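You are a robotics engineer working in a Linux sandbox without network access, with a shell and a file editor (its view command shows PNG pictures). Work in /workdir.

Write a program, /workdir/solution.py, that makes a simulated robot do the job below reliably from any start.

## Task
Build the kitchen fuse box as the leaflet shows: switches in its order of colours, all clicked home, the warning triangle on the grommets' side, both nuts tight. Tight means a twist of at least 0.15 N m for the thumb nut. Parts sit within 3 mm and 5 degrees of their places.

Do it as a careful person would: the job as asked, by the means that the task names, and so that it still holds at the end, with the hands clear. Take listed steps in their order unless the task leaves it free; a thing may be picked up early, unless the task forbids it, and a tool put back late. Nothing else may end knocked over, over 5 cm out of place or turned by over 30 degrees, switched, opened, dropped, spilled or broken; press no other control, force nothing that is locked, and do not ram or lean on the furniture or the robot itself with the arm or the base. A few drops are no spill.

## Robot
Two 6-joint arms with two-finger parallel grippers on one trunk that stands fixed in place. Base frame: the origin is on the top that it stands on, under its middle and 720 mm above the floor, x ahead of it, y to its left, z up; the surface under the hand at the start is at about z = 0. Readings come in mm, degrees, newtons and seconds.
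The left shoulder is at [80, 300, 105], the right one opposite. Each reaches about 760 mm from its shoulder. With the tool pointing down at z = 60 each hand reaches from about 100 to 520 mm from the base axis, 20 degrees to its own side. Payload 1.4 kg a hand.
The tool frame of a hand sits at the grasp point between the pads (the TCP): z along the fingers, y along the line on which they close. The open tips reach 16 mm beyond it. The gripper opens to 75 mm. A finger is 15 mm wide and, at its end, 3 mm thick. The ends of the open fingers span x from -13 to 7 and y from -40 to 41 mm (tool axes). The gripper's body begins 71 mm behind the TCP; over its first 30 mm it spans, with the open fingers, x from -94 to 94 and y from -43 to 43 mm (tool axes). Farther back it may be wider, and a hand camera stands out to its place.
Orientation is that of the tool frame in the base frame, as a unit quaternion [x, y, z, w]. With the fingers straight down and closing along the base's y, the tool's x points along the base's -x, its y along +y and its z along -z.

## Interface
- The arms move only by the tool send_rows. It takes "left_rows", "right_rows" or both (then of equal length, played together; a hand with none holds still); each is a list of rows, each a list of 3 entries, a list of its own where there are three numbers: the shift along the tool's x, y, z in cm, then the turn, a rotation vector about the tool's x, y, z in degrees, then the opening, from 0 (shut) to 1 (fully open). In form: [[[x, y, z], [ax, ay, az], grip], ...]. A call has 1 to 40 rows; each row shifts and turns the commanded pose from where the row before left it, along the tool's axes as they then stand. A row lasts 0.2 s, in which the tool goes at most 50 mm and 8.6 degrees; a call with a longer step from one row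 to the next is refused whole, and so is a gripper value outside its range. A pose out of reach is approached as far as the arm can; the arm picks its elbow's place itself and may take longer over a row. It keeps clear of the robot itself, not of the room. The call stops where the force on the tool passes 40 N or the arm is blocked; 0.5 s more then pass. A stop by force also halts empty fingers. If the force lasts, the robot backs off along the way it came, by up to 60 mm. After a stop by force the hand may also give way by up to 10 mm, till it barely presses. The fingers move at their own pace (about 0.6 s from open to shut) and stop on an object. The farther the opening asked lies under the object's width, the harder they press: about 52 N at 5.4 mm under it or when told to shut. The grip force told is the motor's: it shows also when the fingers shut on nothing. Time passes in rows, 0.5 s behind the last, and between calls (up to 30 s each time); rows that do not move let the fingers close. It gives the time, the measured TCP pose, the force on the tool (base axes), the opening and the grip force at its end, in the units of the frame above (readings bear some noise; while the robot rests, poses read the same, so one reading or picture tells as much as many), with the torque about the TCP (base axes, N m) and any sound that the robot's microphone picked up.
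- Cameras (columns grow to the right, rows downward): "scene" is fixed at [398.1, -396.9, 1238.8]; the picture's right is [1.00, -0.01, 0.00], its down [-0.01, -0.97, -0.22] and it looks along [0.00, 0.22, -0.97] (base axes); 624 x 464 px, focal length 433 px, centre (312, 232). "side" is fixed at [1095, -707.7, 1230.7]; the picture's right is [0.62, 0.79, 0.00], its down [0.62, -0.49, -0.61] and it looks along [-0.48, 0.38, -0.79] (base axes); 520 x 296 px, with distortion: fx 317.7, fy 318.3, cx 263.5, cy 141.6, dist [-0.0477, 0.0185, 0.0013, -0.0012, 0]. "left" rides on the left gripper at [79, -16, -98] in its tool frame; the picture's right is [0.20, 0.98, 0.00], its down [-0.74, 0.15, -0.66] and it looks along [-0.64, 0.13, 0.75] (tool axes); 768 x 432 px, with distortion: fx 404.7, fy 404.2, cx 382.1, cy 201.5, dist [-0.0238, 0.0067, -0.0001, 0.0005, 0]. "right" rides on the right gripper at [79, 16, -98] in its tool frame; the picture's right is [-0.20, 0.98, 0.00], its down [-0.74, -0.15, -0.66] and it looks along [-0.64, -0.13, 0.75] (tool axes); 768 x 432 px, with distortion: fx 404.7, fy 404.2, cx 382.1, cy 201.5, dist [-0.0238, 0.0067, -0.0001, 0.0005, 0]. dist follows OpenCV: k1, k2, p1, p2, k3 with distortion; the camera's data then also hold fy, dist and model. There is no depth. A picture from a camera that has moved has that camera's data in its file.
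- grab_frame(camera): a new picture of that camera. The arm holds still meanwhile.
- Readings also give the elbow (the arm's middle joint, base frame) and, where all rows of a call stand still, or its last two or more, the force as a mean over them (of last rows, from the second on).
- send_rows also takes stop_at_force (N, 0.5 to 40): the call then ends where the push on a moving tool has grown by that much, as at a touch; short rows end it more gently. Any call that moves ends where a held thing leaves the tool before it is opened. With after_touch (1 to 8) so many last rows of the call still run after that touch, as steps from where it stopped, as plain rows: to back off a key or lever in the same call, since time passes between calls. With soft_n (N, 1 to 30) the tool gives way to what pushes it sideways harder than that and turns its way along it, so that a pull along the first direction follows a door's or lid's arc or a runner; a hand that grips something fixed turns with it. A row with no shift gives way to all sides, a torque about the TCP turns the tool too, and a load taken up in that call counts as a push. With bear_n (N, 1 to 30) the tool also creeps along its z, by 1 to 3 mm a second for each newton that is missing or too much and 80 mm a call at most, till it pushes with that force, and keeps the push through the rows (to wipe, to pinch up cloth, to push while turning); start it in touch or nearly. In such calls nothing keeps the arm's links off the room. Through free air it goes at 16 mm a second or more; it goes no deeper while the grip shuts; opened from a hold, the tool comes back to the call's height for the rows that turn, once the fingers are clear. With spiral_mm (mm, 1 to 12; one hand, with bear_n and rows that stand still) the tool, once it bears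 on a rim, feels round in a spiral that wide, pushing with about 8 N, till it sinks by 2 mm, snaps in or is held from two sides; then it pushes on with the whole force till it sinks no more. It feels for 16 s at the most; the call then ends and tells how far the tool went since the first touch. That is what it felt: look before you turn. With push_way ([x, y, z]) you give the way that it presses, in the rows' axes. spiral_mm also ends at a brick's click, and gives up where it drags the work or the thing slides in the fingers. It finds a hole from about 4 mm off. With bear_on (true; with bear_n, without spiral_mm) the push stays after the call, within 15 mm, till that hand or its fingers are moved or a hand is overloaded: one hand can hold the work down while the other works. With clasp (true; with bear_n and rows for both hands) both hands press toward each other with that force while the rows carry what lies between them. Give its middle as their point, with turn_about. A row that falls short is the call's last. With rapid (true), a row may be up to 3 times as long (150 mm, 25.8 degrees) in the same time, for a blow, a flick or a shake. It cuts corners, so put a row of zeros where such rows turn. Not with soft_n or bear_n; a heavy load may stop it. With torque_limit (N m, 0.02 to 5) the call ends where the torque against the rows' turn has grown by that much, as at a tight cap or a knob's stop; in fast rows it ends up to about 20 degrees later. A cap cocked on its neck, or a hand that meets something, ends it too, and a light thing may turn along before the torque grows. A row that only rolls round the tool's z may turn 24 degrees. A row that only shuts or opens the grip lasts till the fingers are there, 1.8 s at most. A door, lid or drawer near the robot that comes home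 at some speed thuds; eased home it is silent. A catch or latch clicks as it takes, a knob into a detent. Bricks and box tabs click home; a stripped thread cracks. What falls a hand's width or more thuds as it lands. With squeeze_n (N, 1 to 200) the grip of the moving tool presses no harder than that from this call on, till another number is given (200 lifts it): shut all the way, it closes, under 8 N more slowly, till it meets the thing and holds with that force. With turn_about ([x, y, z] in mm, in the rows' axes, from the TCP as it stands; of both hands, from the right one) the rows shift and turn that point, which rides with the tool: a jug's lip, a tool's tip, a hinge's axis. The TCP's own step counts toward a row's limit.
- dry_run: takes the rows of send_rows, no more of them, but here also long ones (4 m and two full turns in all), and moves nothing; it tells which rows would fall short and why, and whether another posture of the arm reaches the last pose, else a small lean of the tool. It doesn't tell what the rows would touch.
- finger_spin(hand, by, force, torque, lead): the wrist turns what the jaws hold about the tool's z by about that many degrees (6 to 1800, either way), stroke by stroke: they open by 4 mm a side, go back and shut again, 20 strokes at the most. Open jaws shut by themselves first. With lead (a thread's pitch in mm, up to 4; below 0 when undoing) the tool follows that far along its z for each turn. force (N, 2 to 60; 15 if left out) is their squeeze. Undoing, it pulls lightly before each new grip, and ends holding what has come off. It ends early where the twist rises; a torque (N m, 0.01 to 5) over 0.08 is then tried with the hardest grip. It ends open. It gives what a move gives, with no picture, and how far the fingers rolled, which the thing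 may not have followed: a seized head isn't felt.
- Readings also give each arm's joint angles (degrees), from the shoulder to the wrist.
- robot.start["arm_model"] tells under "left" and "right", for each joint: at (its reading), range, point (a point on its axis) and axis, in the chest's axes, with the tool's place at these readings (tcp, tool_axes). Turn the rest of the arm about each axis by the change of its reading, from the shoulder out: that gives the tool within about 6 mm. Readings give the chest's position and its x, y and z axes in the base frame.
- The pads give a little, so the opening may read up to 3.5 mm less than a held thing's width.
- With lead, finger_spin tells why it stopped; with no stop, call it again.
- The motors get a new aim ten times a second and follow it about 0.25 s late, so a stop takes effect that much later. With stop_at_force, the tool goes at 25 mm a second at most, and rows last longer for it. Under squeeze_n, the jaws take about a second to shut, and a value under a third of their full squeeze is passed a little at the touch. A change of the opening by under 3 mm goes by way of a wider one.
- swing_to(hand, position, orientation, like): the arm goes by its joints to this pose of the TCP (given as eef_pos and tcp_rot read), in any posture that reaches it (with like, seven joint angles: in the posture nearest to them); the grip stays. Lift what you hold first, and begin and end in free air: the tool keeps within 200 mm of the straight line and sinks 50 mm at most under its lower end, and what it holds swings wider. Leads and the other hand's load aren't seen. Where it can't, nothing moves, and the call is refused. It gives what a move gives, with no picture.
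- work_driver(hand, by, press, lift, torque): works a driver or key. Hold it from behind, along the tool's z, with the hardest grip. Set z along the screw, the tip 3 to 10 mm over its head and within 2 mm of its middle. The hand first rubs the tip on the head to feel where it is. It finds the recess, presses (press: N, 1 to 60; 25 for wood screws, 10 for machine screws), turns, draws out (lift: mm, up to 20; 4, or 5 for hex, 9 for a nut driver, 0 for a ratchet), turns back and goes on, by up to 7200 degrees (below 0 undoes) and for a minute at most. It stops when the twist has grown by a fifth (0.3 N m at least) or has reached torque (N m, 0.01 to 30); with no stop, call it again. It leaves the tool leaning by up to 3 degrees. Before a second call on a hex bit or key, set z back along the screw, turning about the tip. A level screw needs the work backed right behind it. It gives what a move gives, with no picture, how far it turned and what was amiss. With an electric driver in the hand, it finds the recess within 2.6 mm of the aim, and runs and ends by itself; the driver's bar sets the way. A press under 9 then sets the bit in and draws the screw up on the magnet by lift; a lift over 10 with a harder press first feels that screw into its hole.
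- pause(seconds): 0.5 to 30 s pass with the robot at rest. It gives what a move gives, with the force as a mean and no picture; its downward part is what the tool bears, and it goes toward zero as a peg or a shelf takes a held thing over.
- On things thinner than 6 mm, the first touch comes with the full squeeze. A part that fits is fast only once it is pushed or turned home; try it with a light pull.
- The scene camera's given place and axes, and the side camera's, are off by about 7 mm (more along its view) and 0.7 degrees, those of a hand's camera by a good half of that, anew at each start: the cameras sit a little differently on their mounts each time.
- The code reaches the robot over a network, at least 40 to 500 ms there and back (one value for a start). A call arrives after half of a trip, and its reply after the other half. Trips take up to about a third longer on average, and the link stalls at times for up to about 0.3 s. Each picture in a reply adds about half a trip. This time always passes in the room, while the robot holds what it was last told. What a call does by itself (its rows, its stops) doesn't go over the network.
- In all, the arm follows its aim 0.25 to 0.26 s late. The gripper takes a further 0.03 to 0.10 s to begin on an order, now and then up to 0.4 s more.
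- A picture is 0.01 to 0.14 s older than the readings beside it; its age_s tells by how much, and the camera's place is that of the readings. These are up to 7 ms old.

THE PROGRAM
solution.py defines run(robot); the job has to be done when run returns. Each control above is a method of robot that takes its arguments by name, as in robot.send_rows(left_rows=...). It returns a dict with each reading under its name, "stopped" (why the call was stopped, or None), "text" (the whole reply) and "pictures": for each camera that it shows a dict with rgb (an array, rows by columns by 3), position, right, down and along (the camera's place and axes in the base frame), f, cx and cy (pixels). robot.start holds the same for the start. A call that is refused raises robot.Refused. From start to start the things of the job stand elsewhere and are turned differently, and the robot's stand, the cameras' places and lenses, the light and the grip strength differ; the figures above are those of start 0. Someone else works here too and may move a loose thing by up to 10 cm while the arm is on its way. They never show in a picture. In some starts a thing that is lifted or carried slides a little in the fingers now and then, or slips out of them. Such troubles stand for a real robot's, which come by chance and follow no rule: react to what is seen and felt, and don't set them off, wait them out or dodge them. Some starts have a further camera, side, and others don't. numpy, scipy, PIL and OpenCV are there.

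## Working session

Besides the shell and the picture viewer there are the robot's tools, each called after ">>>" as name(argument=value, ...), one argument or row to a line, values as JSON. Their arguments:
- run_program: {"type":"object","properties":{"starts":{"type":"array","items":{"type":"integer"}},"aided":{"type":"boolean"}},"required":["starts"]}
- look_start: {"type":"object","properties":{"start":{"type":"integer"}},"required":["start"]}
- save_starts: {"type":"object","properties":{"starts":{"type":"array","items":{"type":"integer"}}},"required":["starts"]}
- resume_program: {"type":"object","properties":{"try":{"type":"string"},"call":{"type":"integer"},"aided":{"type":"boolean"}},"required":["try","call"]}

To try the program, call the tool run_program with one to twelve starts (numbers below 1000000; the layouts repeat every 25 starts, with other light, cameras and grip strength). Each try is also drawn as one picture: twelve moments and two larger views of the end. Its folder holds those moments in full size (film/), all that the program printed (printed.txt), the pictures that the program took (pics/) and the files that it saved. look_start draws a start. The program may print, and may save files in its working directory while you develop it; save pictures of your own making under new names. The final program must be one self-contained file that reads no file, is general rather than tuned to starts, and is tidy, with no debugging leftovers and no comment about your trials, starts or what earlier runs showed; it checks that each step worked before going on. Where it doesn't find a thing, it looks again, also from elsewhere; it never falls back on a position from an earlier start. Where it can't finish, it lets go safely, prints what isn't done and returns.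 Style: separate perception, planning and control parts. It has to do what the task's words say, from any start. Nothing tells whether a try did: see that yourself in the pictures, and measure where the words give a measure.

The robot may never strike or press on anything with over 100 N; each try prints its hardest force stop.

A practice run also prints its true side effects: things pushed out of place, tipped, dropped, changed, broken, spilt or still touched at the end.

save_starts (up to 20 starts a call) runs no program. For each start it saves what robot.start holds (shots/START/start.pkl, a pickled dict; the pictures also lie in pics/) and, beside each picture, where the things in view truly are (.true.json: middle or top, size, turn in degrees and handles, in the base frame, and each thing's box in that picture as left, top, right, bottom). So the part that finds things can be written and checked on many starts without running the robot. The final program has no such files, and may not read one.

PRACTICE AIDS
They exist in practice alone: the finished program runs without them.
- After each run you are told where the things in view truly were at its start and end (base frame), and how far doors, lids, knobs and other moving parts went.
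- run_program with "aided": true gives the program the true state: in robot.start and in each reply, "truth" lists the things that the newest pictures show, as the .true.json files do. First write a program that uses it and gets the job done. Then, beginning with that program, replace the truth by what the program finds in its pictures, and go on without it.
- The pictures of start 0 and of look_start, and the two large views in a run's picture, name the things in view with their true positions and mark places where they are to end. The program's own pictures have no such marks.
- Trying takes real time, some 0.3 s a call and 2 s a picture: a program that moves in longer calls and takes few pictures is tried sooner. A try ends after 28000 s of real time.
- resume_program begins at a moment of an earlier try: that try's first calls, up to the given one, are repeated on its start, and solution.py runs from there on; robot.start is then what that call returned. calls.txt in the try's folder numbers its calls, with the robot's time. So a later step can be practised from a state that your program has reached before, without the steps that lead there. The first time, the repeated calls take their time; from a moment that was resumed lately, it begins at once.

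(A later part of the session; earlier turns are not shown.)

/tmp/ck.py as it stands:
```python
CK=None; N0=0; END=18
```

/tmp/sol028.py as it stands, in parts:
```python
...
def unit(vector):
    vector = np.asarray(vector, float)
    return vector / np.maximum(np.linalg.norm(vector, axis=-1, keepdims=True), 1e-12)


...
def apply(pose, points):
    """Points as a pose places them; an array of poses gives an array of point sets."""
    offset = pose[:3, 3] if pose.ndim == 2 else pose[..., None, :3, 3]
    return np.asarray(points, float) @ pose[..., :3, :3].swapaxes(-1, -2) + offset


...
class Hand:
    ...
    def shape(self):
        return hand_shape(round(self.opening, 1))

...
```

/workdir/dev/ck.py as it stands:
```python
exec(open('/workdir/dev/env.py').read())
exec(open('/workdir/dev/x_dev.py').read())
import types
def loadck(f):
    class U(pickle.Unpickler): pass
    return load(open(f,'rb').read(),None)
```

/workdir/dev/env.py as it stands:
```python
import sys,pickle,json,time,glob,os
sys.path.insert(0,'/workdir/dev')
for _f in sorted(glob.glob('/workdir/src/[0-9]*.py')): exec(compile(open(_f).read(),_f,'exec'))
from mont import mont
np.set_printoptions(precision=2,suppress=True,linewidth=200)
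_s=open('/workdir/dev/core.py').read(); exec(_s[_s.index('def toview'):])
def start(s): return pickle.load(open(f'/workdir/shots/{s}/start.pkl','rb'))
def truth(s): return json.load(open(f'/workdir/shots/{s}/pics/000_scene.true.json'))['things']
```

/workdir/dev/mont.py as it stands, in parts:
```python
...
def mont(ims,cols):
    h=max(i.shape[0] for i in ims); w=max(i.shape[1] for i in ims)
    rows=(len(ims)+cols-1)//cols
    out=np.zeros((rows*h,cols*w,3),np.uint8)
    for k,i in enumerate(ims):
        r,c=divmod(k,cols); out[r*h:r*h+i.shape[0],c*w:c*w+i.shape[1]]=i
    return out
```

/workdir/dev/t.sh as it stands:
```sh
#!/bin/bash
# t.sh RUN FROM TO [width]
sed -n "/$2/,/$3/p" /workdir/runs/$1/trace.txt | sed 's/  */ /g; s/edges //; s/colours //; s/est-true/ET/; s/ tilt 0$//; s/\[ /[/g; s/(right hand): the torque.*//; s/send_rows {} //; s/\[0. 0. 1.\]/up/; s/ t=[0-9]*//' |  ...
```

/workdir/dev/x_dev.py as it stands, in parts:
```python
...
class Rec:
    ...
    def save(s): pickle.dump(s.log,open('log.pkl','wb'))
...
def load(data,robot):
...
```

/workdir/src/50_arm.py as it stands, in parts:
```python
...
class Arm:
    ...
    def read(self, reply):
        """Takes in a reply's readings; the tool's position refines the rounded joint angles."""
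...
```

```bash
cd /workdir; dev/t.sh 029_start20 "seat 3 " "seat 4 " 170 | head -140
```

```text
[242] === seat 3 cable grommet wall 1554 robot 499
 [245] take cable grommet [161. -180. 10.] right slant 22 width 12.9 at [-4.31 0. 23.66]
 [248] fit cable grommet 0.78 of 92, 0.89 [0.18 1.61 0.53 0.26 0.02 0.48] ET [-1.6 -5.6 0.3] yaw 0.5
 [251] fit thumb nut 0.34 of 94, 0.48 [0.73 0.99 2.47 0.14 0.03 -1.94] BAD 
 [251] fit cable grommet 0.80 of 113, 0.81 [3.12 -0.89 0.89 -0.19 -0.01 -0.54] ET [-0.3 -7.4 0.5] yaw 0.0
 [251] fit thumb nut 0.30 of 91, 0.46 [-1.39 2.57 0.75 0.02 -0.02 -1.16] BAD 
 settled 0.85 [252] off F [0.6, -0.7, 0.2] w 26.1 
 settled 0.39 [253] off F [0.6, 0.3, 0.1] w 26.1 
 [254] width 12.2
 [254] insert
 [258] fit cable grommet 0.44 of 86, 0.64 [-0.3 -0.43 1.35 -0.37 0.72 -0.06] ET [-0.9 -5.4 1.5] yaw -0.5 tilt 1
 [260] fit box 0.26 of 387, 0.57 [-0.85 0.22 0.46 0.04 0.11 0.07] BAD 
 [260] fit cable grommet 0.35 of 87, 0.36 [-0.43 0.02 0.25 -0.2 -0.1 0.02] BAD ET [-1.2 -5.2 2.2] yaw -0.3 tilt 1
Trying again, as the cable grommet is not seen in the fingers.
 [261] set down at [240. -40. 0.] up
 [265] fit cable grommet 0.59 of 88, 0.71 [0.3 -0.01 -0.16 0.53 -0.21 0.41] ET [0.1 -7.4 0.8] yaw 0.1 tilt 1
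 settled 0.46 [266] off F [-0.2, -1.2, 0.4] w 12.2 
 push 3 [268] off F [0.7, 0.7, 3.4] w 12.2 
 [273] take cable grommet [240. -40. 10.] left slant 0 width 12.9 at [-0. 0. 24.5]
 [276] fit cable grommet 0.74 of 131, 0.92 [-2.51 0.94 1.27 -0.15 -0. -0.3 ] ET [-1.3 -6.2 0.2] yaw -1.0
 [279] fit cable grommet 0.60 of 138, 0.88 [-0.32 -0.36 0.85 -0.05 0.07 0.09] ET [-1.4 -7. 0.2] yaw -0.9
 settled 0.28 [279] off F [0.2, -1.7, 0.1] w 26.4 
 settled 0.81 [280] off F [0.1, -0.1, -0.3] w 26.4 
 [281] width 11.7
 [281] insert
 [285] fit cable grommet 0.78 of 96, 0.87 [-1. 0.29 0.91 0.03 0.69 -0.27] ET [-0.9 -7.5 0.7] yaw -0.8 tilt 1
 [287] fit cable grommet 0.75 of 96, 0.84 [-0.21 0.01 0.28 0.09 -0.02 -0.06] ET [-0.6 -7.3 0.9] yaw -0.4 tilt 1
 settled 0.62 [290] off [-0.17 -0.02 25.93 0.24 -0.11 -0.28] F [0.6, 0.3, -0.1] w 11.7 
 push 4 [292] off [0.14 -0.07 10.37 0.1 -0.16 -0.12] F [-1.6, 1.8, 3.6] w 11.7 
 push 8 [293] off [0.37 -0.32 10.2 -0.06 -0.3 -0.02] F [-0.4, 1.8, 5.7] w 11.7 
 [295] fit cable grommet 0.82 of 84, 0.84 [-0.07 -0.09 0.2 -0.15 -0.27 0.02] ET [-0.4 -6.7 1.5] yaw -0.4 tilt 1
 [297] fit cable grommet 0.76 of 96, 0.86 [-0.12 -0. 0.19 0.12 -0.23 -0.04] ET [-0.7 -7.1 1.5] yaw -0.5 tilt 1
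 settled 0.85 [298] off [0.03 0.42 23.99 0.27 -0.26 0.06] F [0.8, 0.5, 0.1] w 11.7 
 push 4 [300] off [0.1 0.2 10.21 0.26 -0.48 0.09] F [0.0, 0.1, 2.6] w 11.7 
 push 8 [301] off [0.18 0.19 9.97 0.14 -0.51 0.18] F [-0.2, 0.5, 6.7] w 11.7 
 [303] fit cable grommet 0.77 of 88, 0.84 [-0.08 -0.03 0.15 0.02 -0.03 0. ] ET [-0.7 -6.6 0.5] yaw -0.2 tilt 1
 [305] fit cable grommet 0.77 of 96, 0.89 [0.01 0.01 -0.01 -0.02 -0.02 -0.04] ET [-1.2 -7.1 0.6] yaw -0.3 tilt 1
 settled 0.96 [305] off [1.24 1.08 25.47 0.04 -0.16 0.06] F [-0.5, 0.3, 0.1] w 11.7 
 push 4 [307] off [1.1 -0.06 10.74 0.2 -0.51 0.04] F [-0.4, 1.2, 2.2] w 11.7 
 push 8 [308] off [1.4 -0.5 10.86 0.14 -0.56 -0.03] F [-0.6, 3.3, 5.6] w 11.7 
 [310] fit cable grommet 0.81 of 86, 0.87 [0.04 -0.05 0.06 -0.08 -0.53 0.04] ET [-1.1 -7.5 1. ] yaw -0.3 tilt 1
 [312] fit cable grommet 0.75 of 96, 0.88 [-0.03 0.03 -0.01 0.04 0.46 -0.05] ET [-0.7 -7. 1. ] yaw -0.6
 settled 0.95 [313] off [-0.74 -0.45 26.42 0.32 -0.01 -0.35] F [0.9, -0.4, -1.2] w 11.7 
 push 4 [315] off [0.34 -0.08 11.28 0.31 -0.27 -0.35] F [-1.1, -0.1, 3.0] w 11.7 
 push 8 [316] off [0.94 -0.24 10.92 0.04 -0.55 -0.24] F [-1.4, 0.9, 6.7] w 11.7 
 [318] fit cable grommet 0.81 of 86, 0.89 [-0.07 -0.03 0.03 -0.1 0.08 0.05] ET [-0.4 -7.3 1.3] yaw -0.6 tilt 1
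 [320] fit cable grommet 0.75 of 96, 0.87 [0.03 0.04 -0.05 0.13 0.06 -0.01] ET [-1.1 -6.9 0.7] yaw -0.5 tilt 1
 settled 0.57 [321] off [0.5 -0.63 25.86 0.15 0.16 0.02] F [0.3, 0.3, -1.2] w 11.7 
 push 4 [323] off [1.35 -0.62 11.73 0.24 -0.1 -0.08] F [-0.4, 1.6, 3.0] w 11.7 
 push 8 [324] off [0.89 -0.21 11.33 0.03 -0.2 0.2 ] F [1.4, 0.9, 5.3] w 11.7 
 [326] fit cable grommet 0.81 of 86, 0.87 [-0.02 -0.04 0.1 -0.05 -0.3 -0. ] ET [-0.4 -7.4 0.5] yaw -0.2 tilt 1
 [328] fit cable grommet 0.77 of 96, 0.87 [-0.06 0.04 0.02 0.15 0.27 -0.02] ET [-0.4 -7.4 1. ] yaw -0.5
 settled 0.84 [330] off [-0.18 1. 24.82 0.18 0.28 0.52] F [0.6, 0.0, -0.4] w 11.7 
 push 4 [332] off [0.86 0.03 9.99 0.15 -0.7 0.24] F [-0.1, 1.4, 3.0] w 11.7 
 push 8 [333] off [0.94 -0.06 9.83 0.05 -0.78 0.21] F [-0.6, 1.0, 7.9] w 11.7 
 [335] fit cable grommet 0.71 of 86, 0.77 [0.12 -0.05 -0.09 -0.23 -0.41 -0.06] ET [-0.9 -7.4 1.2] yaw -0.1 tilt 1
Trying again, as the cable grommet does not go in.
 [337] set down at [340. 0. 0.] up
 [341] fit cable grommet 0.59 of 97, 0.77 [-0.12 -0.01 0.24 0.11 0.06 0.05] ET [-1.2 -7.3 1.1] yaw -0.4
 settled 0.59 [342] off F [-1.7, 1.7, -1.1] w 11.7 
 push 3 [344] off F [1.4, -0.8, 3.1] w 11.7 
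 [347] take cable grommet [338. 1. 10.] left slant 0 width 12.9 at [0. -0. 24.5]
 [350] fit cable grommet 0.74 of 99, 0.86 [-0.36 0.84 1.43 -0.02 -0.01 0.14] ET [-2.6 -7.4 0.2] yaw -0.8
 [353] fit cable grommet 0.51 of 138, 0.83 [-0.39 0.07 0.33 0.12 -0.06 -0.09] ET [-2.5 -7.6 0.2] yaw -0.8
 settled 0.65 [353] off F [-1.5, 0.0, -1.3] w 26.0 
 settled 0.86 [355] off F [-1.0, 0.7, -0.7] w 26.0 
 [356] width 12.0
 [356] insert
 [360] fit cable grommet 0.76 of 94, 0.89 [-0.82 -0.45 1.04 -0.36 -0.06 -0.43] ET [-0.5 -7. 1.1] yaw -0.1
 [362] fit cable grommet 0.78 of 94, 0.88 [0.03 0. 0.1 0.04 0.18 0.05] ET [-0.1 -6.4 0.5] yaw -0.2
 settled 0.93 [362] off [-0.38 -0.01 26.4 0.02 -0.4 0.13] F [-0.2, 0.6, -0.3] w 12.0 
 push 4 [364] off [0.89 -0.32 12.42 0.14 -0.54 0.03] F [-0.3, 2.1, 2.8] w 12.0 
 push 8 [365] off [0.89 -0.24 12.26 0.04 -0.57 0.13] F [-1.7, 1.3, 6.2] w 12.0 
 [367] fit cable grommet 0.79 of 87, 0.87 [0.24 0.09 0.16 0.25 -0.86 0.13] ET [-0. -7.3 0.9] yaw -0.2 tilt 1
 [369] fit cable grommet 0.75 of 95, 0.88 [-0.12 -0.03 -0.04 -0.09 0.62 -0.1 ] ET [-0.1 -6.9 0.7] yaw -0.6 tilt 1
 settled 0.88 [369] off [0.16 0. 24.56 0.05 -0.61 -0.25] F [0.6, -0.4, -0.9] w 12.0 
 push 4 [371] off [0.88 -0.24 11.78 0.22 -0.53 -0.06] F [-0.7, 3.1, 4.5] w 12.0 
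 push 8 [372] off [0.89 -0.49 11.81 0.12 -0.6 0.02] F [-1.7, 3.9, 7.5] w 12.0 
 [374] fit cable grommet 0.80 of 84, 0.87 [0.11 0.07 0.03 0.26 -0.64 0.08] ET [-0.2 -7.1 1.2] yaw -0.2 tilt 1
 [376] fit cable grommet 0.77 of 95, 0.88 [-0.06 -0.02 0. -0.15 0.6 -0.07] ET [-0.9 -7.1 1.1] yaw -0.3 tilt 1
 settled 0.82 [377] off [1.21 0.94 24.43 0.11 -0.4 0.17] F [-1.1, 0.4, -1.7] w 12.0 
 push 4 [379] off [0.52 -0.63 12. -0.02 -0.34 0.1 ] F [-0.6, 2.3, 2.4] w 12.0 
 push 8 [380] off [0.59 -0.83 11.9 -0.2 -0.34 0.18] F [-1.7, 1.4, 5.0] w 12.0 
 [382] fit cable grommet 0.83 of 84, 0.88 [-0.01 0.02 -0.1 0.26 -0.63 0.04] ET [-0.3 -6.9 1.2] yaw -0.2 tilt 1
 [384] fit cable grommet 0.76 of 94, 0.88 [-0.09 -0.03 -0. -0.21 0.63 -0.05] ET [-0.1 -6.6 1.1] yaw -0.4 tilt 1
 settled 0.94 [384] off [-1.08 -0.99 24.94 0.25 -0.65 0.03] F [0.3, -0.6, 0.2] w 12.0 
 push 4 [386] off [-2.41 -1.97 20.75 0.51 0.06 0.1 ] F [-0.8, 0.5, 4.0] w 12.0 
 push 8 [387] off [-2.4 -2.11 20.6 0.42 0.13 0.09] F [-0.7, 0.8, 6.6] w 12.0 
 [389] fit cable grommet 0.74 of 95, 0.87 [-0.1 -0.03 -0.08 0.01 0.16 -0.07] ET [-0.3 -7.1 1.1] yaw -0.5 tilt 1
 [391] fit cable grommet 0.77 of 94, 0.88 [-0.16 -0.05 -0.15 -0.07 0.31 -0.03] ET [-0.2 -7.2 0.3] yaw -0.4
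 settled 0.82 [394] off [0.19 -1.31 25.22 -0.08 -0.43 -0.48] F [-1.5, 0.2, -0.2] w 12.0 
 push 4 [396] off [-1. -2.32 20.58 0.12 0.09 0.3 ] F [-1.3, 0.2, 4.4] w 12.0 
 push 8 [397] off [-1.09 -2.25 20.43 0.04 0.04 0.3 ] F [0.5, -0.6, 5.9] w 12.0 
 [399] fit cable grommet 0.75 of 94, 0.88 [0.14 0.02 0.09 -0.02 -0.37 0.06] ET [-0.1 -7.2 0.8] yaw 0.0
 [401] fit cable grommet 0.75 of 95, 0.87 [0.08 0.02 0.09 -0.03 -0.04 -0. ] ET [-0.5 -7.2 0.3] yaw -0.4
 settled 0.72 [404] off [-0.34 0.54 24.43 0.29 0.18 -0.16] F [0.3, -0.3, -0.7] w 12.0 
 push 4 [406] off [1.65 0.06 11.32 -0.08 -0.92 -0.18] F [-1.2, 1.7, 2.0] w 12.0 
 push 8 [407] off [1.81 -0.03 11.25 -0.09 -0.94 -0.2 ] F [-2.4, 3.3, 7.0] w 12.0 
 [409] fit cable grommet 0.81 of 85, 0.89 [0.03 0.05 0.06 0.2 -0.11 0.05] ET [-0. -7.7 0.4] yaw -0.4 tilt 1
Trying again, as the cable grommet does not go in.
 [411] set down at [240. -80. 0.] up
 [415] fit cable grommet 0.50 of 94, 0.65 [0.1 -0.04 0.02 -0.1 -0.52 0.01] ET [-2. -7.5 0.6] yaw -0.2 tilt 1
 settled 0.52 [416] off F [-0.6, 0.9, -0.9] w 12.0 
 push 3 [418] off F [2.3, -3.8, 5.1] w 12.0 
 [423] take cable grommet [239. -79. 10.] right slant 22 width 12.9 at [4.31 -0. 23.66]
 [426] fit cable grommet 0.92 of 130, 0.93 [0.18 -0.26 1.11 0.07 0.09 -0.19] ET [-2. -6.5 0.2] yaw -0.4
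 [429] fit cable grommet 0.72 of 129, 0.83 [-1.82 0.58 0.41 0.01 -0.07 0.36] ET [-0.1 -7. 0.3] yaw -0.0
 settled 0.87 [431] off F [-0.2, -0.3, -1.0] w 26.2 
 settled 0.90 [432] off F [0.4, 1.3, 0.0] w 26.2 
 [433] width 12.0
 [433] insert
 [437] fit cable grommet 0.66 of 87, 0.90 [0.01 0.37 0.69 0.2 -0.28 0.01] ET [-0.5 -5.6 0.5] yaw -0.3 tilt 1
 [439] fit box 0.25 of 399, 0.47 [-0.94 0.28 0.41 0.04 0.11 -0.04] BAD 
 [439] fit cable grommet 0.32 of 87, 0.25 [0.27 -0.05 0.13 -0.21 -0.05 0. ] BAD ET [-0.6 -5.9 1.5] yaw -0.3
Trying again, as the cable grommet is not seen in the fingers.
 [440] set down at [240. -80. 0.] up
 [444] fit cable grommet 0.61 of 87, 0.73 [-0.06 -0. -0.05 -0.11 -0.19 0.2 ] ET [-0.6 -7.5 0.2] yaw -0.1 tilt 1
 settled 0.34 [445] off F [0.7, -1.4, -0.5] w 12.0 
 push 3 [447] off F [-0.6, -0.6, 2.9] w 12.0 
 [452] take cable grommet [240. -80. 10.] left slant 33 width 12.9 at [6.26 -0. 22.64]
 [455] fit cable grommet 0.73 of 130, 0.88 [1.56 -0.13 0.94 0.07 0. -0.05] ET [-1.7 -6.2 0.2] yaw 0.1
 [458] fit cable grommet 0.67 of 120, 0.76 [-0.46 0.47 0.75 0.06 -0.05 -0.12] ET [-0.8 -6.7 0.3] yaw -0.0
 settled 0.24 [460] off F [0.5, -0.2, -0.5] w 26.1 
 settled 0.80 [461] off F [-1.0, 2.0, -2.1] w 26.1 
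 [462] width 12.0
 [462] insert
 [466] fit cable grommet 0.74 of 80, 0.94 [-0.17 -0.38 0.57 -0.05 0.36 -0.17] ET [-1.2 -7.7 1.1] yaw -0.3 tilt 1
 [468] fit cable grommet 0.74 of 80, 0.94 [-0.13 -0.02 -0.04 0.07 -0.03 -0.17] ET [-1.3 -8.1 1. ] yaw -0.5
 settled 0.93 [469] off [-0.47 -0.13 24.83 -0.11 0.15 -0.21] F [-0.2, 0.6, -1.9] w 12.0 
 push 4 [471] off [-0.16 0.6 0.71 -0.11 -0.03 0.13] F [-0.9, -3.0, 1.7] w 12.0 
 push 8 [472] off [-0.77 0.21 -0.69 -0.31 0.34 0.06] F [-0.9, -0.9, 6.1] w 12.0 
 [474] fit cable grommet 0.69 of 53, 0.89 [0.57 -0. 0.14 0.08 -0.04 0.19] ET [-1.2 -7.1 1.5] yaw -0.2
 [476] SEATED cable grommet False [0.32 -0.41 0.34 -0.44 -0.03 0.15]
 [479] fit cable grommet 0.93 of 73, 0.95 [0.82 -0.7 3.55 -0.3 1.4 -0.07] ET [-0.7 -6.4 2.4] yaw -0.3
 [479] MISS cable grommet False True [-0.16 0.19 1.27 -0.15 -1.43 0.08]
[479] === seat 4 red main switch wall 2449 robot 1012
```

```bash
cd /workdir; ls runs/029_start20/pics | sed -n 1,6p; sed -n 290,297p runs/029_start20/calls.txt | cut -c1-200; cat src/20_models.py | sed -n 1,204p
```

```text
000_left.json
000_left.png
000_right.json
000_right.png
000_scene.json
000_scene.png
290 789.3 s send_rows
291 793.2 s send_rows
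292 794.9 s send_rows
293 796.5 s send_rows
294 797.5 s send_rows
295 797.6 s grab_frame
296 801.2 s send_rows
297 801.3 s grab_frame

# ======================================================================================================
# Models of the parts and of the hand
#
# A part's origin is the middle of its underside. In the box's frame x runs along the rail, from the
# main switch to the last breaker, and y points from the grommets to the bars.
# ======================================================================================================

WOOD = (190, 155, 120)
PALE_WOOD = (228, 192, 142)
DARK_WOOD = (135, 108, 84)
BROWN = (95, 70, 38)
SHADOW = (38, 27, 18)
WHITE = (250, 240, 236)
GREY = (190, 186, 191)
STEEL = (105, 102, 104)
SLATE = (88, 86, 94)
BLACK = (48, 46, 47)
PITCH_BLACK = (12, 11, 11)
GLASS = (143, 127, 110)
NICKEL = (170, 160, 150)
BRASS = (152, 113, 54)
COPPER = (135, 66, 33)
TEAL = (55, 155, 162)
RED = (215, 48, 42)
ORANGE = (262, 132, 50)
YELLOW = (262, 200, 55)
GREEN = (85, 165, 88)
DEEP_GREEN = (52, 120, 54)
BLUE = (60, 103, 205)
DEEP_BLUE = (34, 72, 165)
PURPLE = (126, 73, 180)
PALETTE = (WOOD, BRASS, COPPER, WHITE, GREY, SLATE, BLACK, TEAL, RED, ORANGE, YELLOW, GREEN, DEEP_GREEN, BLUE, DEEP_BLUE, PURPLE)

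FLOOR = 15.0
RAIL = 18.6
WALL_TOP = 36.0
POCKETS = ((-25.0, 64.0), (55.0, 64.0))
NOTCHES = ((-55.0, -83.5), (0.0, -83.5))
STUDS = ((-85.0, 64.0), (85.0, -64.0))
STUD_TOP = 99.0
SHOULDER = 48.0
NOSE_TOP = 72.5
SOCKET_Y = -35.1
COVER_TOP = 51.0
COLLAR_TOP = 67.5
NUT_HEIGHT = 18.0


def decal(xs, ys, height, colour):
    return block(xs, ys, (height, height + 0.1), colour)


def base_shape():
    span = (FLOOR, WALL_TOP)
    solids = [block(both(113), both(94.5), (0, 12), DARK_WOOD), block(both(105), both(85), (12, FLOOR), GREY),
              block(both(105), (82, 85), span, GREY), block(both(90.5), both(11.8), (FLOOR, FLOOR + 1), STEEL)]
    cuts = [-105] + [x + side for x, _ in NOTCHES for side in both(12.6)] + [105]
    solids += [block(cuts[i:i + 2], (-85, -82), span, GREY) for i in (0, 2, 4)]
    for side in (-1, 1):
        stop = [(side * x, z) for x, z in ((90.5, FLOOR), (98.3, FLOOR), (98.3, 45), (92.2, 45), (90.5, 40))]
        solids += [block((side * 102, side * 105), both(85), span, GREY), prism('y', stop, *both(21), BLACK),
                   block(both(90.5), (side * 11.8, side * 18), (FLOOR, 22.2), STEEL)]
    for centre in STUDS:
        solids += [cylinder(centre, 6.1, (FLOOR, 85), GREY), cylinder(centre, 2.6, (85, STUD_TOP), BRASS, sides=8)]
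    for (x, y), colour in zip(POCKETS, (DEEP_BLUE, DEEP_GREEN)):
        solids.append(decal((x - 30.7, x + 30.7), (y - 7.8, y + 7.8), FLOOR, colour))
        for side in (-1, 1):
            solids += [block((x - 32.7, x + 32.7), (y + side * 7.8, y + side * 9.8), (FLOOR, 21), GREY),
                       block((x + side * 30.7, x + side * 32.7), (y - 7.8, y + 7.8), (FLOOR, 21), GREY)]
    return Shape(solids, 4)


def module_body(poles):
    xs = both(9 * poles - 0.3)
    solids = [block(xs, both(41), (6, SHOULDER), WHITE), block(xs, (-41, -18), (0, 6), WHITE), block(xs, (18, 41), (0, 6), WHITE)]
    for x in 18 * (np.arange(poles) - (poles - 1) / 2):
        solids += [cylinder((x, y), 3.6, (SHOULDER, SHOULDER + 0.1), SLATE, sides=8) for y in (-27.6, 32.1)]
        solids.append(decal((x - 4.5, x + 4.5), (SOCKET_Y - 2.6, SOCKET_Y + 2.6), SHOULDER, STEEL))
    return solids


def switch_shape(colour, poles=1):
    half = 9 * poles - 0.3
    return Shape(module_body(poles) + [
        block(both(half), both(22.5), (SHOULDER, NOSE_TOP), WHITE),
        decal(both(half - 0.5), (15.5, 21.4), NOSE_TOP, colour),
        decal(both(half - 1.8), (-18.7, -1), NOSE_TOP, BLACK),
        block(both(half - 1.8), (-17, -8.5), (NOSE_TOP, 79.5), colour)])


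def surge_base_shape():
    solids = module_body(1)
    for side in (-1, 1):
        clip = [(side * y, z) for y, z in ((19.5, SHOULDER), (22.7, SHOULDER), (22.7, 57), (21, 57), (19.5, 53.5))]
        solids += [prism('x', clip, *both(8.7), WHITE), decal(both(3), (side * 9, side * 11), SHOULDER, COPPER)]
    return Shape(solids)


def cartridge_shape():
    return Shape([block(both(8.5), both(19), (0, 24), TEAL), decal(both(4.1), both(5.1), 24, WHITE)], 2)


def bar_shape(colour):
    screws = [cylinder((9 * (i - 2.5), 0), 2.8, (22.2, 22.3), NICKEL, sides=8) for i in range(6)]
    return Shape([block(both(30), both(7), (0, 16), colour), block(both(27), both(3.9), (16, 22.2), BRASS)] + screws, 2)


def grommet_shape():
    cheeks = [block(both(15.9), (side * 2.05, side * 6.45), (0, 20.3), BLACK) for side in (-1, 1)]
    return Shape(cheeks + [block(both(11.8), both(2.05), (0, 20.3), BLACK)], 2)


def comb_shape():
    tooth = np.array([(-3, 8.8), (3, 8.8), (3, 1.8), (1.1, 0), (-1.1, 0), (-3, 1.8)])
    teeth = [prism('y', tooth + (18 * (i - 2.5), 0), *both(0.7), COPPER) for i in range(6)]
    return Shape([block(both(52.7), both(4.6), (8.8, 13.5), SLATE), block(both(9.8), both(4.8), (13.5, 25.6), SLATE)] + teeth, 2)


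def cover_shape():
    top, inner = (COVER_TOP - 2, COVER_TOP), (90.2, 23.8)
    solids = [prism('z', [(-58, -78), (-25.5, -78), (-41.8, -49)], COVER_TOP, COVER_TOP + 0.1, YELLOW)]
    solids += [cylinder(centre, 4, (COVER_TOP, COVER_TOP + 0.1), STEEL) for centre in STUDS]
    for side in (-1, 1):
        solids += [block(both(104.8), (side * inner[1], side * 85), top, WHITE),
                   block((side * inner[0], side * 104.8), both(inner[1]), top, WHITE),
                   block(both(104.8), (side * 82.5, side * 85), (0, top[0]), WHITE),
                   block((side * 102.3, side * 104.8), both(85), (0, top[0]), WHITE),
                   block(both(93.6), (side * inner[1], side * 27.2), (COVER_TOP, COLLAR_TOP), WHITE),
                   block((side * inner[0], side * 93.6), both(inner[1]), (COVER_TOP, COLLAR_TOP), WHITE)]
    return Shape(solids, 4)


def nut_shape():
    return Shape([cylinder((0, 0), 12, (6.8, NUT_HEIGHT), BLACK, sides=20), cylinder((0, 0), 8, (0, 6.8), BLACK),
                  cylinder((0, 0), 3.1, (NUT_HEIGHT, NUT_HEIGHT + 0.1), PITCH_BLACK)], 2)


def window_shape():
    return Shape([block(both(94.6), both(27.1), (4.5, 6.7), GLASS), block(both(19.2), both(5.1), (6.7, 17.5), GREY)])


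def holder_shape(floor=0):
    solids = [decal(both(53.5), both(2), floor + 11.9, SHADOW)]
    for side in (-1, 1):
        for xs, ys in ((both(59.5), (side * 2, side * 14)), ((side * 53.5, side * 59.5), both(2))):
            solids += [block(xs, ys, (floor, floor + 11.9), BROWN), decal(xs, ys, floor + 11.9, PALE_WOOD)]
    return Shape(solids)


def stand_shape(slope=33.5, width=420, length=324):
    """A leaflet on its sloping stand; the origin is the middle of its lower edge and it rises along y."""
    depth, height = length * np.cos(np.radians(slope)), length * np.sin(np.radians(slope))
    return Shape([prism('x', [(0, 0), (depth, height - 4), (depth - 2, height), (-2, 4)], *both(width / 2), WHITE),
                  prism('x', [(6, 0), (depth, 0), (depth, height - 8)], *both(width / 2 - 12), WHITE, sharp=False)], 8)


def along(start, end):
    """A pose at one point whose z points to another."""
    way = unit(end - start)
    across = unit(np.cross(way, [0.3, 0.9, 0.1]))
    return frame([across, np.cross(way, across), way], start)


def rod(start, end, radius):
    """A round bar between two points, as a thing."""
    return Thing(Shape([cylinder((0, 0), radius, (0, np.linalg.norm(end - start)), SLATE, sides=8)]), along(start, end))


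# A finger's sections in the tool's frame: z, its back and front edge's x, and its inner and outer face's distance from the pad.
FINGER = np.array([(-66.9, -81.2, 6.3, 3, 26), (-48.7, -62.6, 6.4, 3.1, 22.7), (-7.6, -24.8, 6.6, 0.3, 5.7),
                   (4.8, -13.9, 6.6, -0.2, 4.2), (14.8, -4.5, 6.7, -0.2, 2.1)])
TIP = 15.7
PAD = np.array([0.0, 0.0, 11.5])
FINGERTIP = np.array([1.0, 0.0, TIP])
FULL_OPENING = 75.3


@functools.lru_cache(maxsize=200)
def hand_shape(opening):
    """Fingers and gripper body in the tool's frame, the pads this far apart."""
    solids = [block((-94, 9), both(max(opening / 2 + 36, 48)), (-100, -64), BLACK, sharp=False)]
    for side in (-1, 1):
        rings = [[(x, side * (opening / 2 + y), z) for x, y in rectangle((back, front), (inner, outer))]
                 for z, back, front, inner, outer in FINGER]
        solids += [Solid(b, a, BLACK, sharp=b[0][2] > -40) for a, b in zip(rings, rings[1:])]
    return Shape(solids)


@functools.lru_cache(maxsize=200)
def hand_hull(opening, pitch=3.0):
    """Balls (x, y, z, radius) that cover the hand and its camera, with more room to spare away from the tips."""
    balls = [(88, y, -108, 27) for y in both(17)] + [(45, 0, -120, 25), (-44, 0, -125, 42), (-44, 0, -195, 65)]
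    balls += [(x, y, -80, 19) for x in np.linspace(-80, -4, 5) for y in np.linspace(-34, 34, 4)]
    z = TIP
    while z > FINGER[0, 0] - 5:
        back, front, inner, outer = (np.interp(z, FINGER[:, 0], column) for column in FINGER.T[1:])
        step = pitch + (16 - z) / 10
        spare = np.clip((4 - z) * 0.07, 0, 4)
        balls += [(x, side * (opening / 2 + y), z, spare) for side in (-1, 1) for y in (max(inner, spare), outer)
                  for x in np.linspace(back, front, int((front - back) / step) + 2)]
        z -= step
    return np.array(balls)
```

```bash
cd /workdir; ls runs/029_start20/pics | wc -l; python - <<'E'
import pickle
L=pickle.load(open('runs/029_start20/log.pkl','rb'))
k=0
for e in L:
    if e[0]=='grab_frame':
        k+=1
        if e[3] in (260,295,335,439,474): print(e[3],k,e[1])
E
ls runs/029_start20/pics | sed -n 150,170p
```

```text
716
260 68 {'camera': 'right'}
295 74 {'camera': 'left'}
335 84 {'camera': 'left'}
439 105 {'camera': 'right'}
474 111 {'camera': 'left'}
1186_left.png
118_left.json
118_left.png
1191_right.json
1191_right.png
1194_right.json
1194_right.png
1197_right.json
1197_right.png
1200_right.json
1200_right.png
1203_right.json
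1203_right.png
1206_right.json
1206_right.png
1209_right.json
1209_right.png
1214_left.json
1214_left.png
1217_left.json
1217_left.png
```

```bash
cd /workdir; python - <<'E'
from PIL import Image
fs=['260_right','295_left','439_right','474_left']
im=Image.new('RGB',(1536,864))
for i,f in enumerate(fs): im.paste(Image.open(f'runs/029_start20/pics/{f}.png'),((i%2)*768,(i//2)*432))
im.save('view/a.png')
E
```

```text
Traceback (most recent call last):
  File "<stdin>", line 4, in <module>
FileNotFoundError: [Errno 2] No such file or directory: 'runs/029_start20/pics/260_right.png'
```

View /workdir/view/a.png

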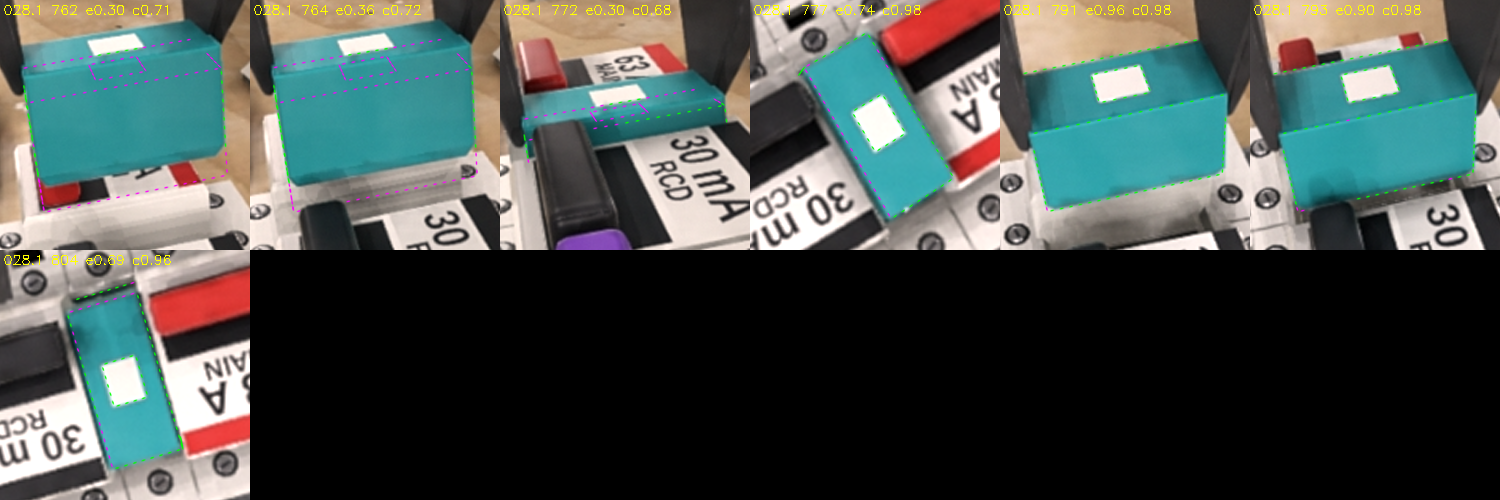

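```bash
cd /workdir; ls runs/029_start20/pics | grep png | sort -n | awk -F_ '($1>250&&$1<300)||($1>435&&$1<480)' | tr '\n' ' '; cat dev/cs.py; cat dev/rp.py
```

```text
255_left.png 258_left.png 261_left.png 268_left.png 270_left.png 276_left.png 281_left.png 288_right.png 291_right.png 298_right.png 437_left.png 446_left.png 448_left.png 456_left.png 462_left.png 474_right.png 477_right.png import sys; ARGS=sys.argv[1:]; sys.argv=sys.argv[:1]; exec(open('/workdir/dev/ck.py').read())
KINDS={k.name:k for k in dict.fromkeys(s.kind for s in leaflet_seats())}; KINDS['comb holder']=KINDS['busbar comb'].holder
SH={n:k.shape for n,k in KINDS.items()}; SH['box']=base_shape(); STAND=stand_shape()
def cases(pat='*',test=lambda c:True):
    C=[]
    for f in sorted(glob.glob(f'/tmp/cases/{pat}.pkl')):
        for c in pickle.load(open(f,'rb')):
            c['run']=os.path.basename(f)[:-4].replace('_start','.')
            if test(c): C.append(c)
    return C
def scene(c):
    v=View(dict(c['lens'],rgb=cv2.imread(c['file'])[:,:,::-1]),c['gains']); v.pose=c['pose']
    oth=[Thing(hand_shape(round(a,1)),p) for a,p in c['hands']]+[Thing(SH[n],p) for n,p in c['parts']]+([Thing(SH['box'],c['box'])] if c['name']!='box' else [])+[Thing(STAND,p) for p in c['scenery']]
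    return v,oth
def refit(c,shape=None):
    v,oth=scene(c); shape=shape or SH[c['name']]
    f=align(v,Thing(shape,c['thing']),oth,c['prior'],np.zeros(6) if c['guess'] is None else to_twist(inverse(c['thing'])@c['guess']))
    return f,v,Thing(shape,c['thing']@from_twist(f.twist)),oth
def sheet(C,out='view/a.png',n=250,cols=6,shape=None,pad=15):
    ims=[]
    for c in C:
        f,v,t,oth=refit(c,shape and shape(c)); im=overlay(v,t,oth,n,pad); cv2.putText(im,f"{c['run']} {c['n']} e{f.support:.2f} c{f.cover:.2f}",(3,14),0,0.45,(0,255,255),1); ims.append(im)
    cv2.imwrite(out,mont(ims,cols))
"""rp.py SOLUTION RUN.. : exact replay of a run with the solution that made it; dumps all fits of parts to /tmp/cases/RUN.pkl"""
import sys,os,pickle,glob,cv2
SOL,RUNS=sys.argv[1],sys.argv[2:]
class Refused(Exception): pass
class Play:
    Refused=Refused
    def __init__(s,d):
        s.log=pickle.load(open(d+'/log.pkl','rb')); s.start=s.log[0][2]; s.i=0
        pics=sorted((f for f in glob.glob(d+'/pics/*.png') if not f.split('/')[-1].startswith('000')),key=lambda f:int(f.split('/')[-1].split('_')[0]))
        s.pics=dict(zip([i for i,l in enumerate(s.log) if l[0]=='grab_frame'],pics))
    def __getattr__(s,n):
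        def call(**k):
            s.i+=1
            if s.i>=len(s.log) or s.log[s.i][0]!=n: print('DIVERGED',s.i,n,file=sys.__stdout__); raise SystemExit
            o=s.log[s.i][2]
            if o=='refused': raise Refused()
            if n=='grab_frame': s.file=s.pics[s.i]; o=dict(o,pictures={k['camera']:dict(s.start['pictures'][k['camera']],rgb=cv2.imread(s.file)[:,:,::-1])})
            return o
        return call
for d in RUNS:
    d=os.path.abspath(d); G={'__name__':'sol'}; exec(compile(open(SOL).read(),SOL,'exec'),G); r=Play(d); C=[]; World=G['World']; old=World.refine
    G['dump']=lambda *a: None
    def refine(w,v,p,guess=None):
        if not hasattr(v,'file'): v.file=r.file
        terms=p.terms()+G['carried'](v.camera.terms(),G['inverse'](v.pose)@p.pose,-1)
        c=dict(n=r.i,file=v.file,pose=v.pose,gains=v.gains,lens={a:b for a,b in r.start['pictures'][v.file.split('_')[-1][:-4]].items() if a!='rgb'},name=p.kind.name if p.kind else 'box',thing=p.pose,guess=guess,prior=w.belief.spread(terms)+w.NOISE,
               hands=[(h.opening,h.pose) for h in w.hands],box=w.box.pose,parts=[(q.kind.name,q.pose) for q in w.parts if q is not p],scenery=[t.pose for t in w.scenery],
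               state='loose' if p.parent is None else 'seat' if p.parent is w.box else 'held',truth=[t for t in G['D']['r'].truth or [] if p.kind and G['match'](p.kind,t['name'])])
        f=old(w,v,p,guess); c.update(fit=(f.support,f.cover,f.size,f.good),twist=f.twist); C.append(c); return f
    World.refine=refine; os.makedirs('/tmp/rp'+d[-3:],exist_ok=True); os.chdir('/tmp/rp'+d[-3:])
    try: G['run'](r)
    except SystemExit: sys.stdout=sys.__stdout__
    os.chdir('/workdir'); os.makedirs('/tmp/cases',exist_ok=True); pickle.dump(C,open('/tmp/cases/'+os.path.basename(d)+'.pkl','wb')); print(d,len(C),r.i,len(r.log))
```

```bash
cd /workdir; cat > dev/pic.py <<'E'
"""pic.py RUN CALL.. : montage of the pictures taken at these calls -> view/a.png"""
import sys,pickle,glob,cv2,numpy as np
d='/workdir/runs/'+sys.argv[1]; L=pickle.load(open(d+'/log.pkl','rb'))
pics=sorted((f for f in glob.glob(d+'/pics/*.png') if not f.split('/')[-1].startswith('000')),key=lambda f:int(f.split('/')[-1].split('_')[0]))
P=dict(zip([l[3] for l in L if l[0]=='grab_frame'],pics))
ims=[]
for a in sys.argv[2:]:
    n=min(P,key=lambda k:abs(k-int(a))); im=cv2.imread(P[n]); im=cv2.resize(im,(768,432)) if im.shape[:2]!=(432,768) else im
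    cv2.putText(im,str(n),(3,20),0,0.7,(0,255,255),2); ims.append(im)
while len(ims)%2 and len(ims)>1: ims.append(ims[0]*0)
cv2.imwrite('/workdir/view/a.png',ims[0] if len(ims)==1 else np.vstack([np.hstack(ims[i:i+2]) for i in range(0,len(ims),2)]))
E
python dev/pic.py 029_start20 260 295 439 474
```

```text
(no output)
```

View /workdir/view/a.png

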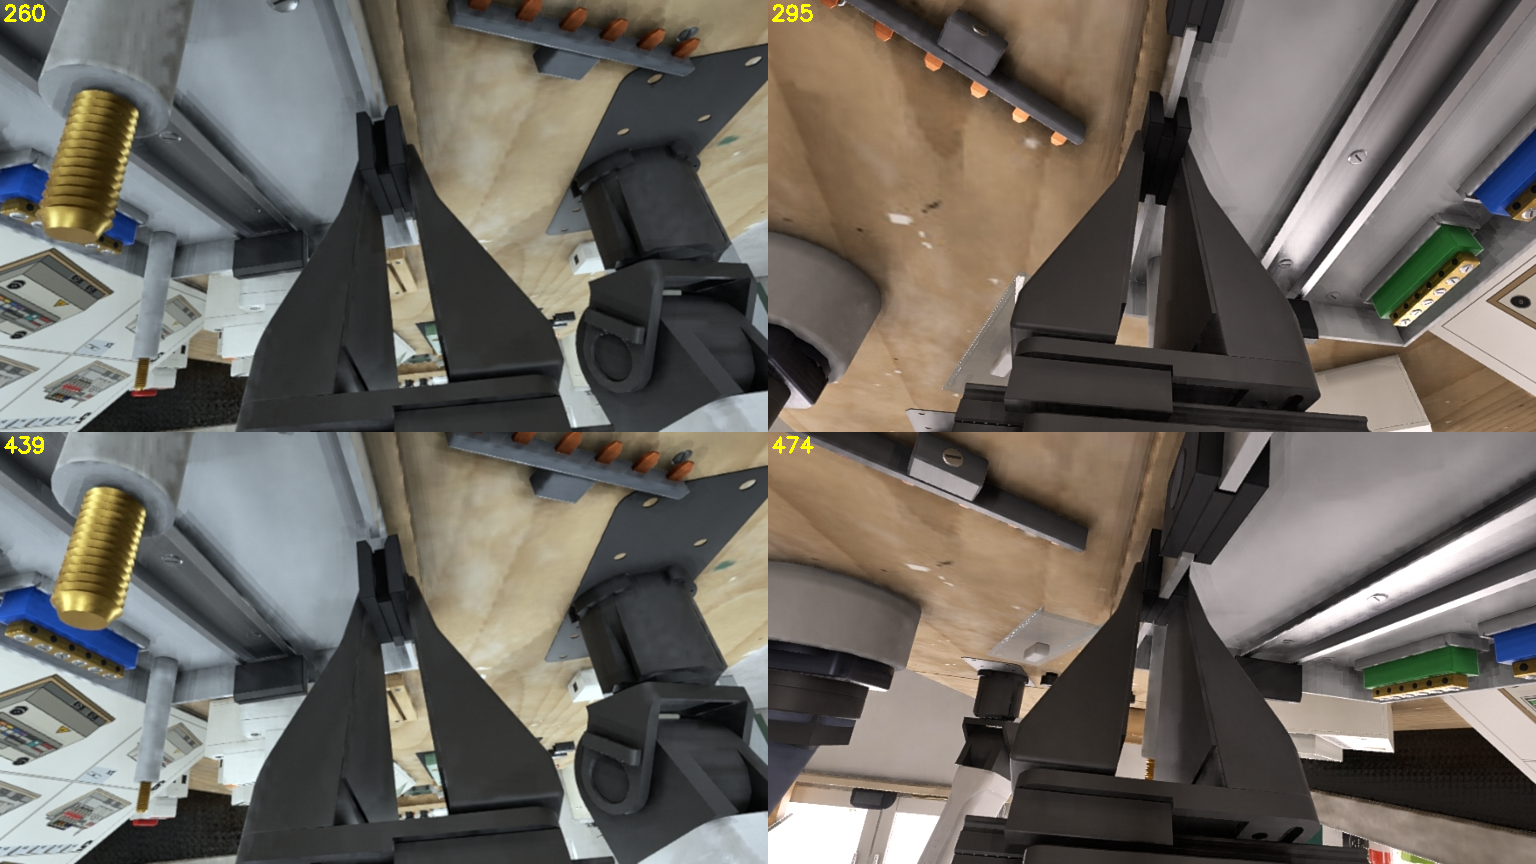

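```bash
cd /workdir; python - <<'E'
import pickle,numpy as np
L={e[3]:e for e in pickle.load(open('runs/029_start20/log.pkl','rb'))}
for n in (290,292,293,300,301,364,365,371,372,386,387,471,472):
    o=L[n][2]; print(n,o['left_eef_pos'],o['left_tcp_rot'],o['left_contact_force'],o['left_moment'],o['left_joint angles'])
E
dev/t.sh 029_start12 "seat 15" "Trying" 150 | head -50
```

```text
290 [200.5, 181.6, 66.5] [0.689, 0.724, 0.001, -0.028] [0.6, 0.3, -0.1] [-0.01, -0.01, -0.01] [48.6, -7.7, 0.0, 125.6, 65.2, 89.8, -38.6]
292 [200.3, 181.2, 51.1] [0.688, 0.725, -0.001, -0.028] [-1.6, 1.8, 3.6] [-0.26, -0.13, -0.05] [48.5, -6.5, 0.0, 128.3, 61.4, 89.7, -38.5]
293 [200.1, 181.0, 50.9] [0.688, 0.725, -0.002, -0.028] [-0.4, 1.8, 5.7] [-0.49, -0.18, -0.04] [48.4, -6.5, 0.0, 128.3, 61.4, 89.5, -38.5]
300 [200.7, 181.1, 51.0] [0.687, 0.726, 0.002, -0.028] [0.0, 0.1, 2.6] [-0.25, -0.1, 0.01] [48.7, -6.5, 0.0, 128.3, 61.4, 89.9, -38.2]
301 [200.7, 181.0, 50.8] [0.687, 0.727, 0.001, -0.028] [-0.2, 0.5, 6.7] [-0.75, -0.25, -0.03] [48.6, -6.4, 0.0, 128.3, 61.4, 89.8, -38.2]
364 [200.2, 181.0, 52.5] [0.688, 0.725, 0.004, -0.033] [-0.3, 2.1, 2.8] [-0.3, -0.11, -0.06] [48.9, -6.0, 0.0, 127.7, 62.1, 90.1, -38.0]
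365 [200.3, 181.0, 52.4] [0.687, 0.726, 0.003, -0.033] [-1.7, 1.3, 6.2] [-0.56, -0.25, -0.04] [48.8, -5.9, 0.0, 127.7, 62.1, 90.0, -38.0]
371 [200.1, 181.3, 51.5] [0.688, 0.725, 0.004, -0.031] [-0.7, 3.1, 4.5] [-0.34, -0.13, 0.0] [48.9, -6.3, 0.0, 128.1, 61.7, 90.1, -38.1]
372 [199.8, 181.3, 51.6] [0.688, 0.725, 0.003, -0.031] [-1.7, 3.9, 7.5] [-0.81, -0.34, -0.12] [48.8, -6.3, 0.0, 128.1, 61.7, 90.0, -38.1]
386 [198.2, 184.3, 60.8] [0.688, 0.725, 0.009, -0.031] [-0.8, 0.5, 4.0] [0.05, -0.04, -0.04] [49.2, -7.6, 0.0, 127.2, 64.1, 90.7, -37.7]
387 [198.0, 184.3, 60.7] [0.688, 0.725, 0.01, -0.032] [-0.7, 0.8, 6.6] [0.09, -0.03, -0.01] [49.2, -7.5, 0.0, 127.1, 64.1, 90.7, -37.7]
471 [197.1, 183.2, 33.9] [0.655, 0.706, -0.213, 0.163] [-0.9, -3.0, 1.7] [0.01, 0.0, 0.0] [24.9, -25.1, 0.0, 145.7, 48.0, 60.9, -57.8]
472 [196.8, 183.6, 32.5] [0.656, 0.707, -0.211, 0.16] [-0.9, -0.9, 6.1] [0.09, -0.03, 0.02] [25.0, -24.8, 0.0, 145.7, 48.0, 61.2, -57.8]
[814] === seat 15 thumb nut wall 3843 robot 1816
 [814] take thumb nut [312. -424. 9.] right slant 33 width 24 at [-6.26 0. 20.64]
 [817] fit thumb nut 0.70 of 68, 0.86 [-0.24 0.41 4.58 -0.18 -0. -0.22] 
 [820] fit thumb nut 0.63 of 93, 0.76 [-2.58 0.49 1.11 0.03 0.2 0.57] 
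 settled 0.36 [821] off F [0.1, -0.5, -1.2] w 36.9 
 settled 0.68 [823] off F [0.0, 0.4, -1.2] w 36.9 
 [824] width 23.2
 [824] insert
 [828] fit box 0.66 of 14, 0.00 [1.17 -1.89 -0.63 -0.31 -0.25 0.02] BAD 
 [828] fit fuse box cover 0.75 of 147, 0.97 [-0.32 -0.81 0.72 0.02 -0.08 -0.12] ET [2.1 -0.7 0.9] yaw -0.1
 [828] fit thumb nut 0.37 of 67, 0.63 [5.74 -0.58 -0.16 0.05 -8.22 0.02] 
 [830] fit box 0.83 of 14, 0.00 [0.31 -0.89 0.02 -0.11 -0.05 0.05] BAD 
 [830] fit fuse box cover 0.79 of 147, 0.97 [-0.06 -0.35 -0.16 -0.05 -0.13 -0.01] ET [2.1 -0.6 0.9] yaw -0.1
 [830] fit thumb nut 0.40 of 70, 0.57 [0.3 -0.04 0.79 -0.48 -5.41 -0.05] 
 [831] stopped in row 5 (right hand): the arm was blocked; the commanded pose is now the measured one None ["right joints allow a turn about the tool'
Trying again, as stopped in row 5 (right hand): the arm was blocked; the commanded pose is now the measured one.
```

```bash
cd /workdir; ls runs/029_start20/film; python - <<'E'
import cv2,numpy as np
a=cv2.imread('start0/pics/000_side.png'); print(a.shape)
import glob
for f in sorted(glob.glob('runs/029_start20/film/*'))[-3:]: print(f,cv2.imread(f).shape)
E
cat dev/ck.py
```

```text
00_0s.png
01_67s.png
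02_276s.png
03_574s.png
04_990s.png
05_1524s.png
06_2064s.png
07_2888s.png
08_3161s.png
09_3589s.png
10_4337s.png
11_4972s.png
(296, 520, 3)
runs/029_start20/film/09_3589s.png (400, 640, 3)
runs/029_start20/film/10_4337s.png (400, 640, 3)
runs/029_start20/film/11_4972s.png (400, 640, 3)
exec(open('/workdir/dev/env.py').read())
exec(open('/workdir/dev/x_dev.py').read())
import types
def loadck(f):
    class U(pickle.Unpickler): pass
    return load(open(f,'rb').read(),None)
```

```bash
cd /workdir; cat > /tmp/oh.py <<'E'
exec(open('/workdir/dev/ck.py').read())
import json
res=[]
for d in sorted(glob.glob('runs/029_start*')):
    L=pickle.load(open(d+'/log.pkl','rb'))
    pics=sorted((f for f in glob.glob(d+'/pics/*.png') if not f.split('/')[-1].startswith('000')),key=lambda f:int(f.split('/')[-1].split('_')[0]))
    it=iter(pics); last=L[0][2]
    for e in L[1:]:
        if e[0]!='grab_frame':
            if e[2]!='refused': last=e[2]
            continue
        f=next(it); cam=e[1]['camera']
        if cam not in('left','right'): continue
        o='left' if cam=='right' else 'right'
        j=json.load(open(f[:-4]+'.json')); R=np.array([j['right'],j['down'],j['along']]); 
        T=np.eye(4); T[:3,:3]=Rotation.from_quat(last[o+'_tcp_rot']).as_matrix(); T[:3,3]=last[o+'_eef_pos']
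        p=R@(apply(T,[-50,0,-50])-j['position'])
        if p[2]>50 and abs(p[0]/p[2])<0.75 and abs(p[1]/p[2])<0.38:
            side=abs(unit(apply(T,[-50,0,-50])-j['position'])@T[:3,1])
            res.append((p[2]/side**2,f,p,side,T,j,last[o+'_grip_width']))
res.sort(key=lambda r:r[0]); ims=[]
for r in res[:60:10]:
    print(r[1],r[2].round(),round(r[3],2)); u=(r[2][:2]/r[2][2]*404+[382,201]).astype(int)
    im=cv2.copyMakeBorder(cv2.imread(r[1]),100,100,100,100,0)[u[1]:u[1]+200,u[0]:u[0]+200]; ims.append(cv2.resize((255*(im/255)**0.6).astype(np.uint8),(480,480),interpolation=cv2.INTER_CUBIC))
cv2.imwrite('view/a.png',mont(ims,3))
E
python /tmp/oh.py
```

```text
runs/029_start19/pics/746_right.png [189. 149. 404.] 0.71
runs/029_start3/pics/793_right.png [203. 102. 433.] 0.69
runs/029_start0/pics/763_right.png [233. 255. 786.] 0.66
runs/029_start8/pics/840_left.png [-257.  255.  821.] 0.65
```

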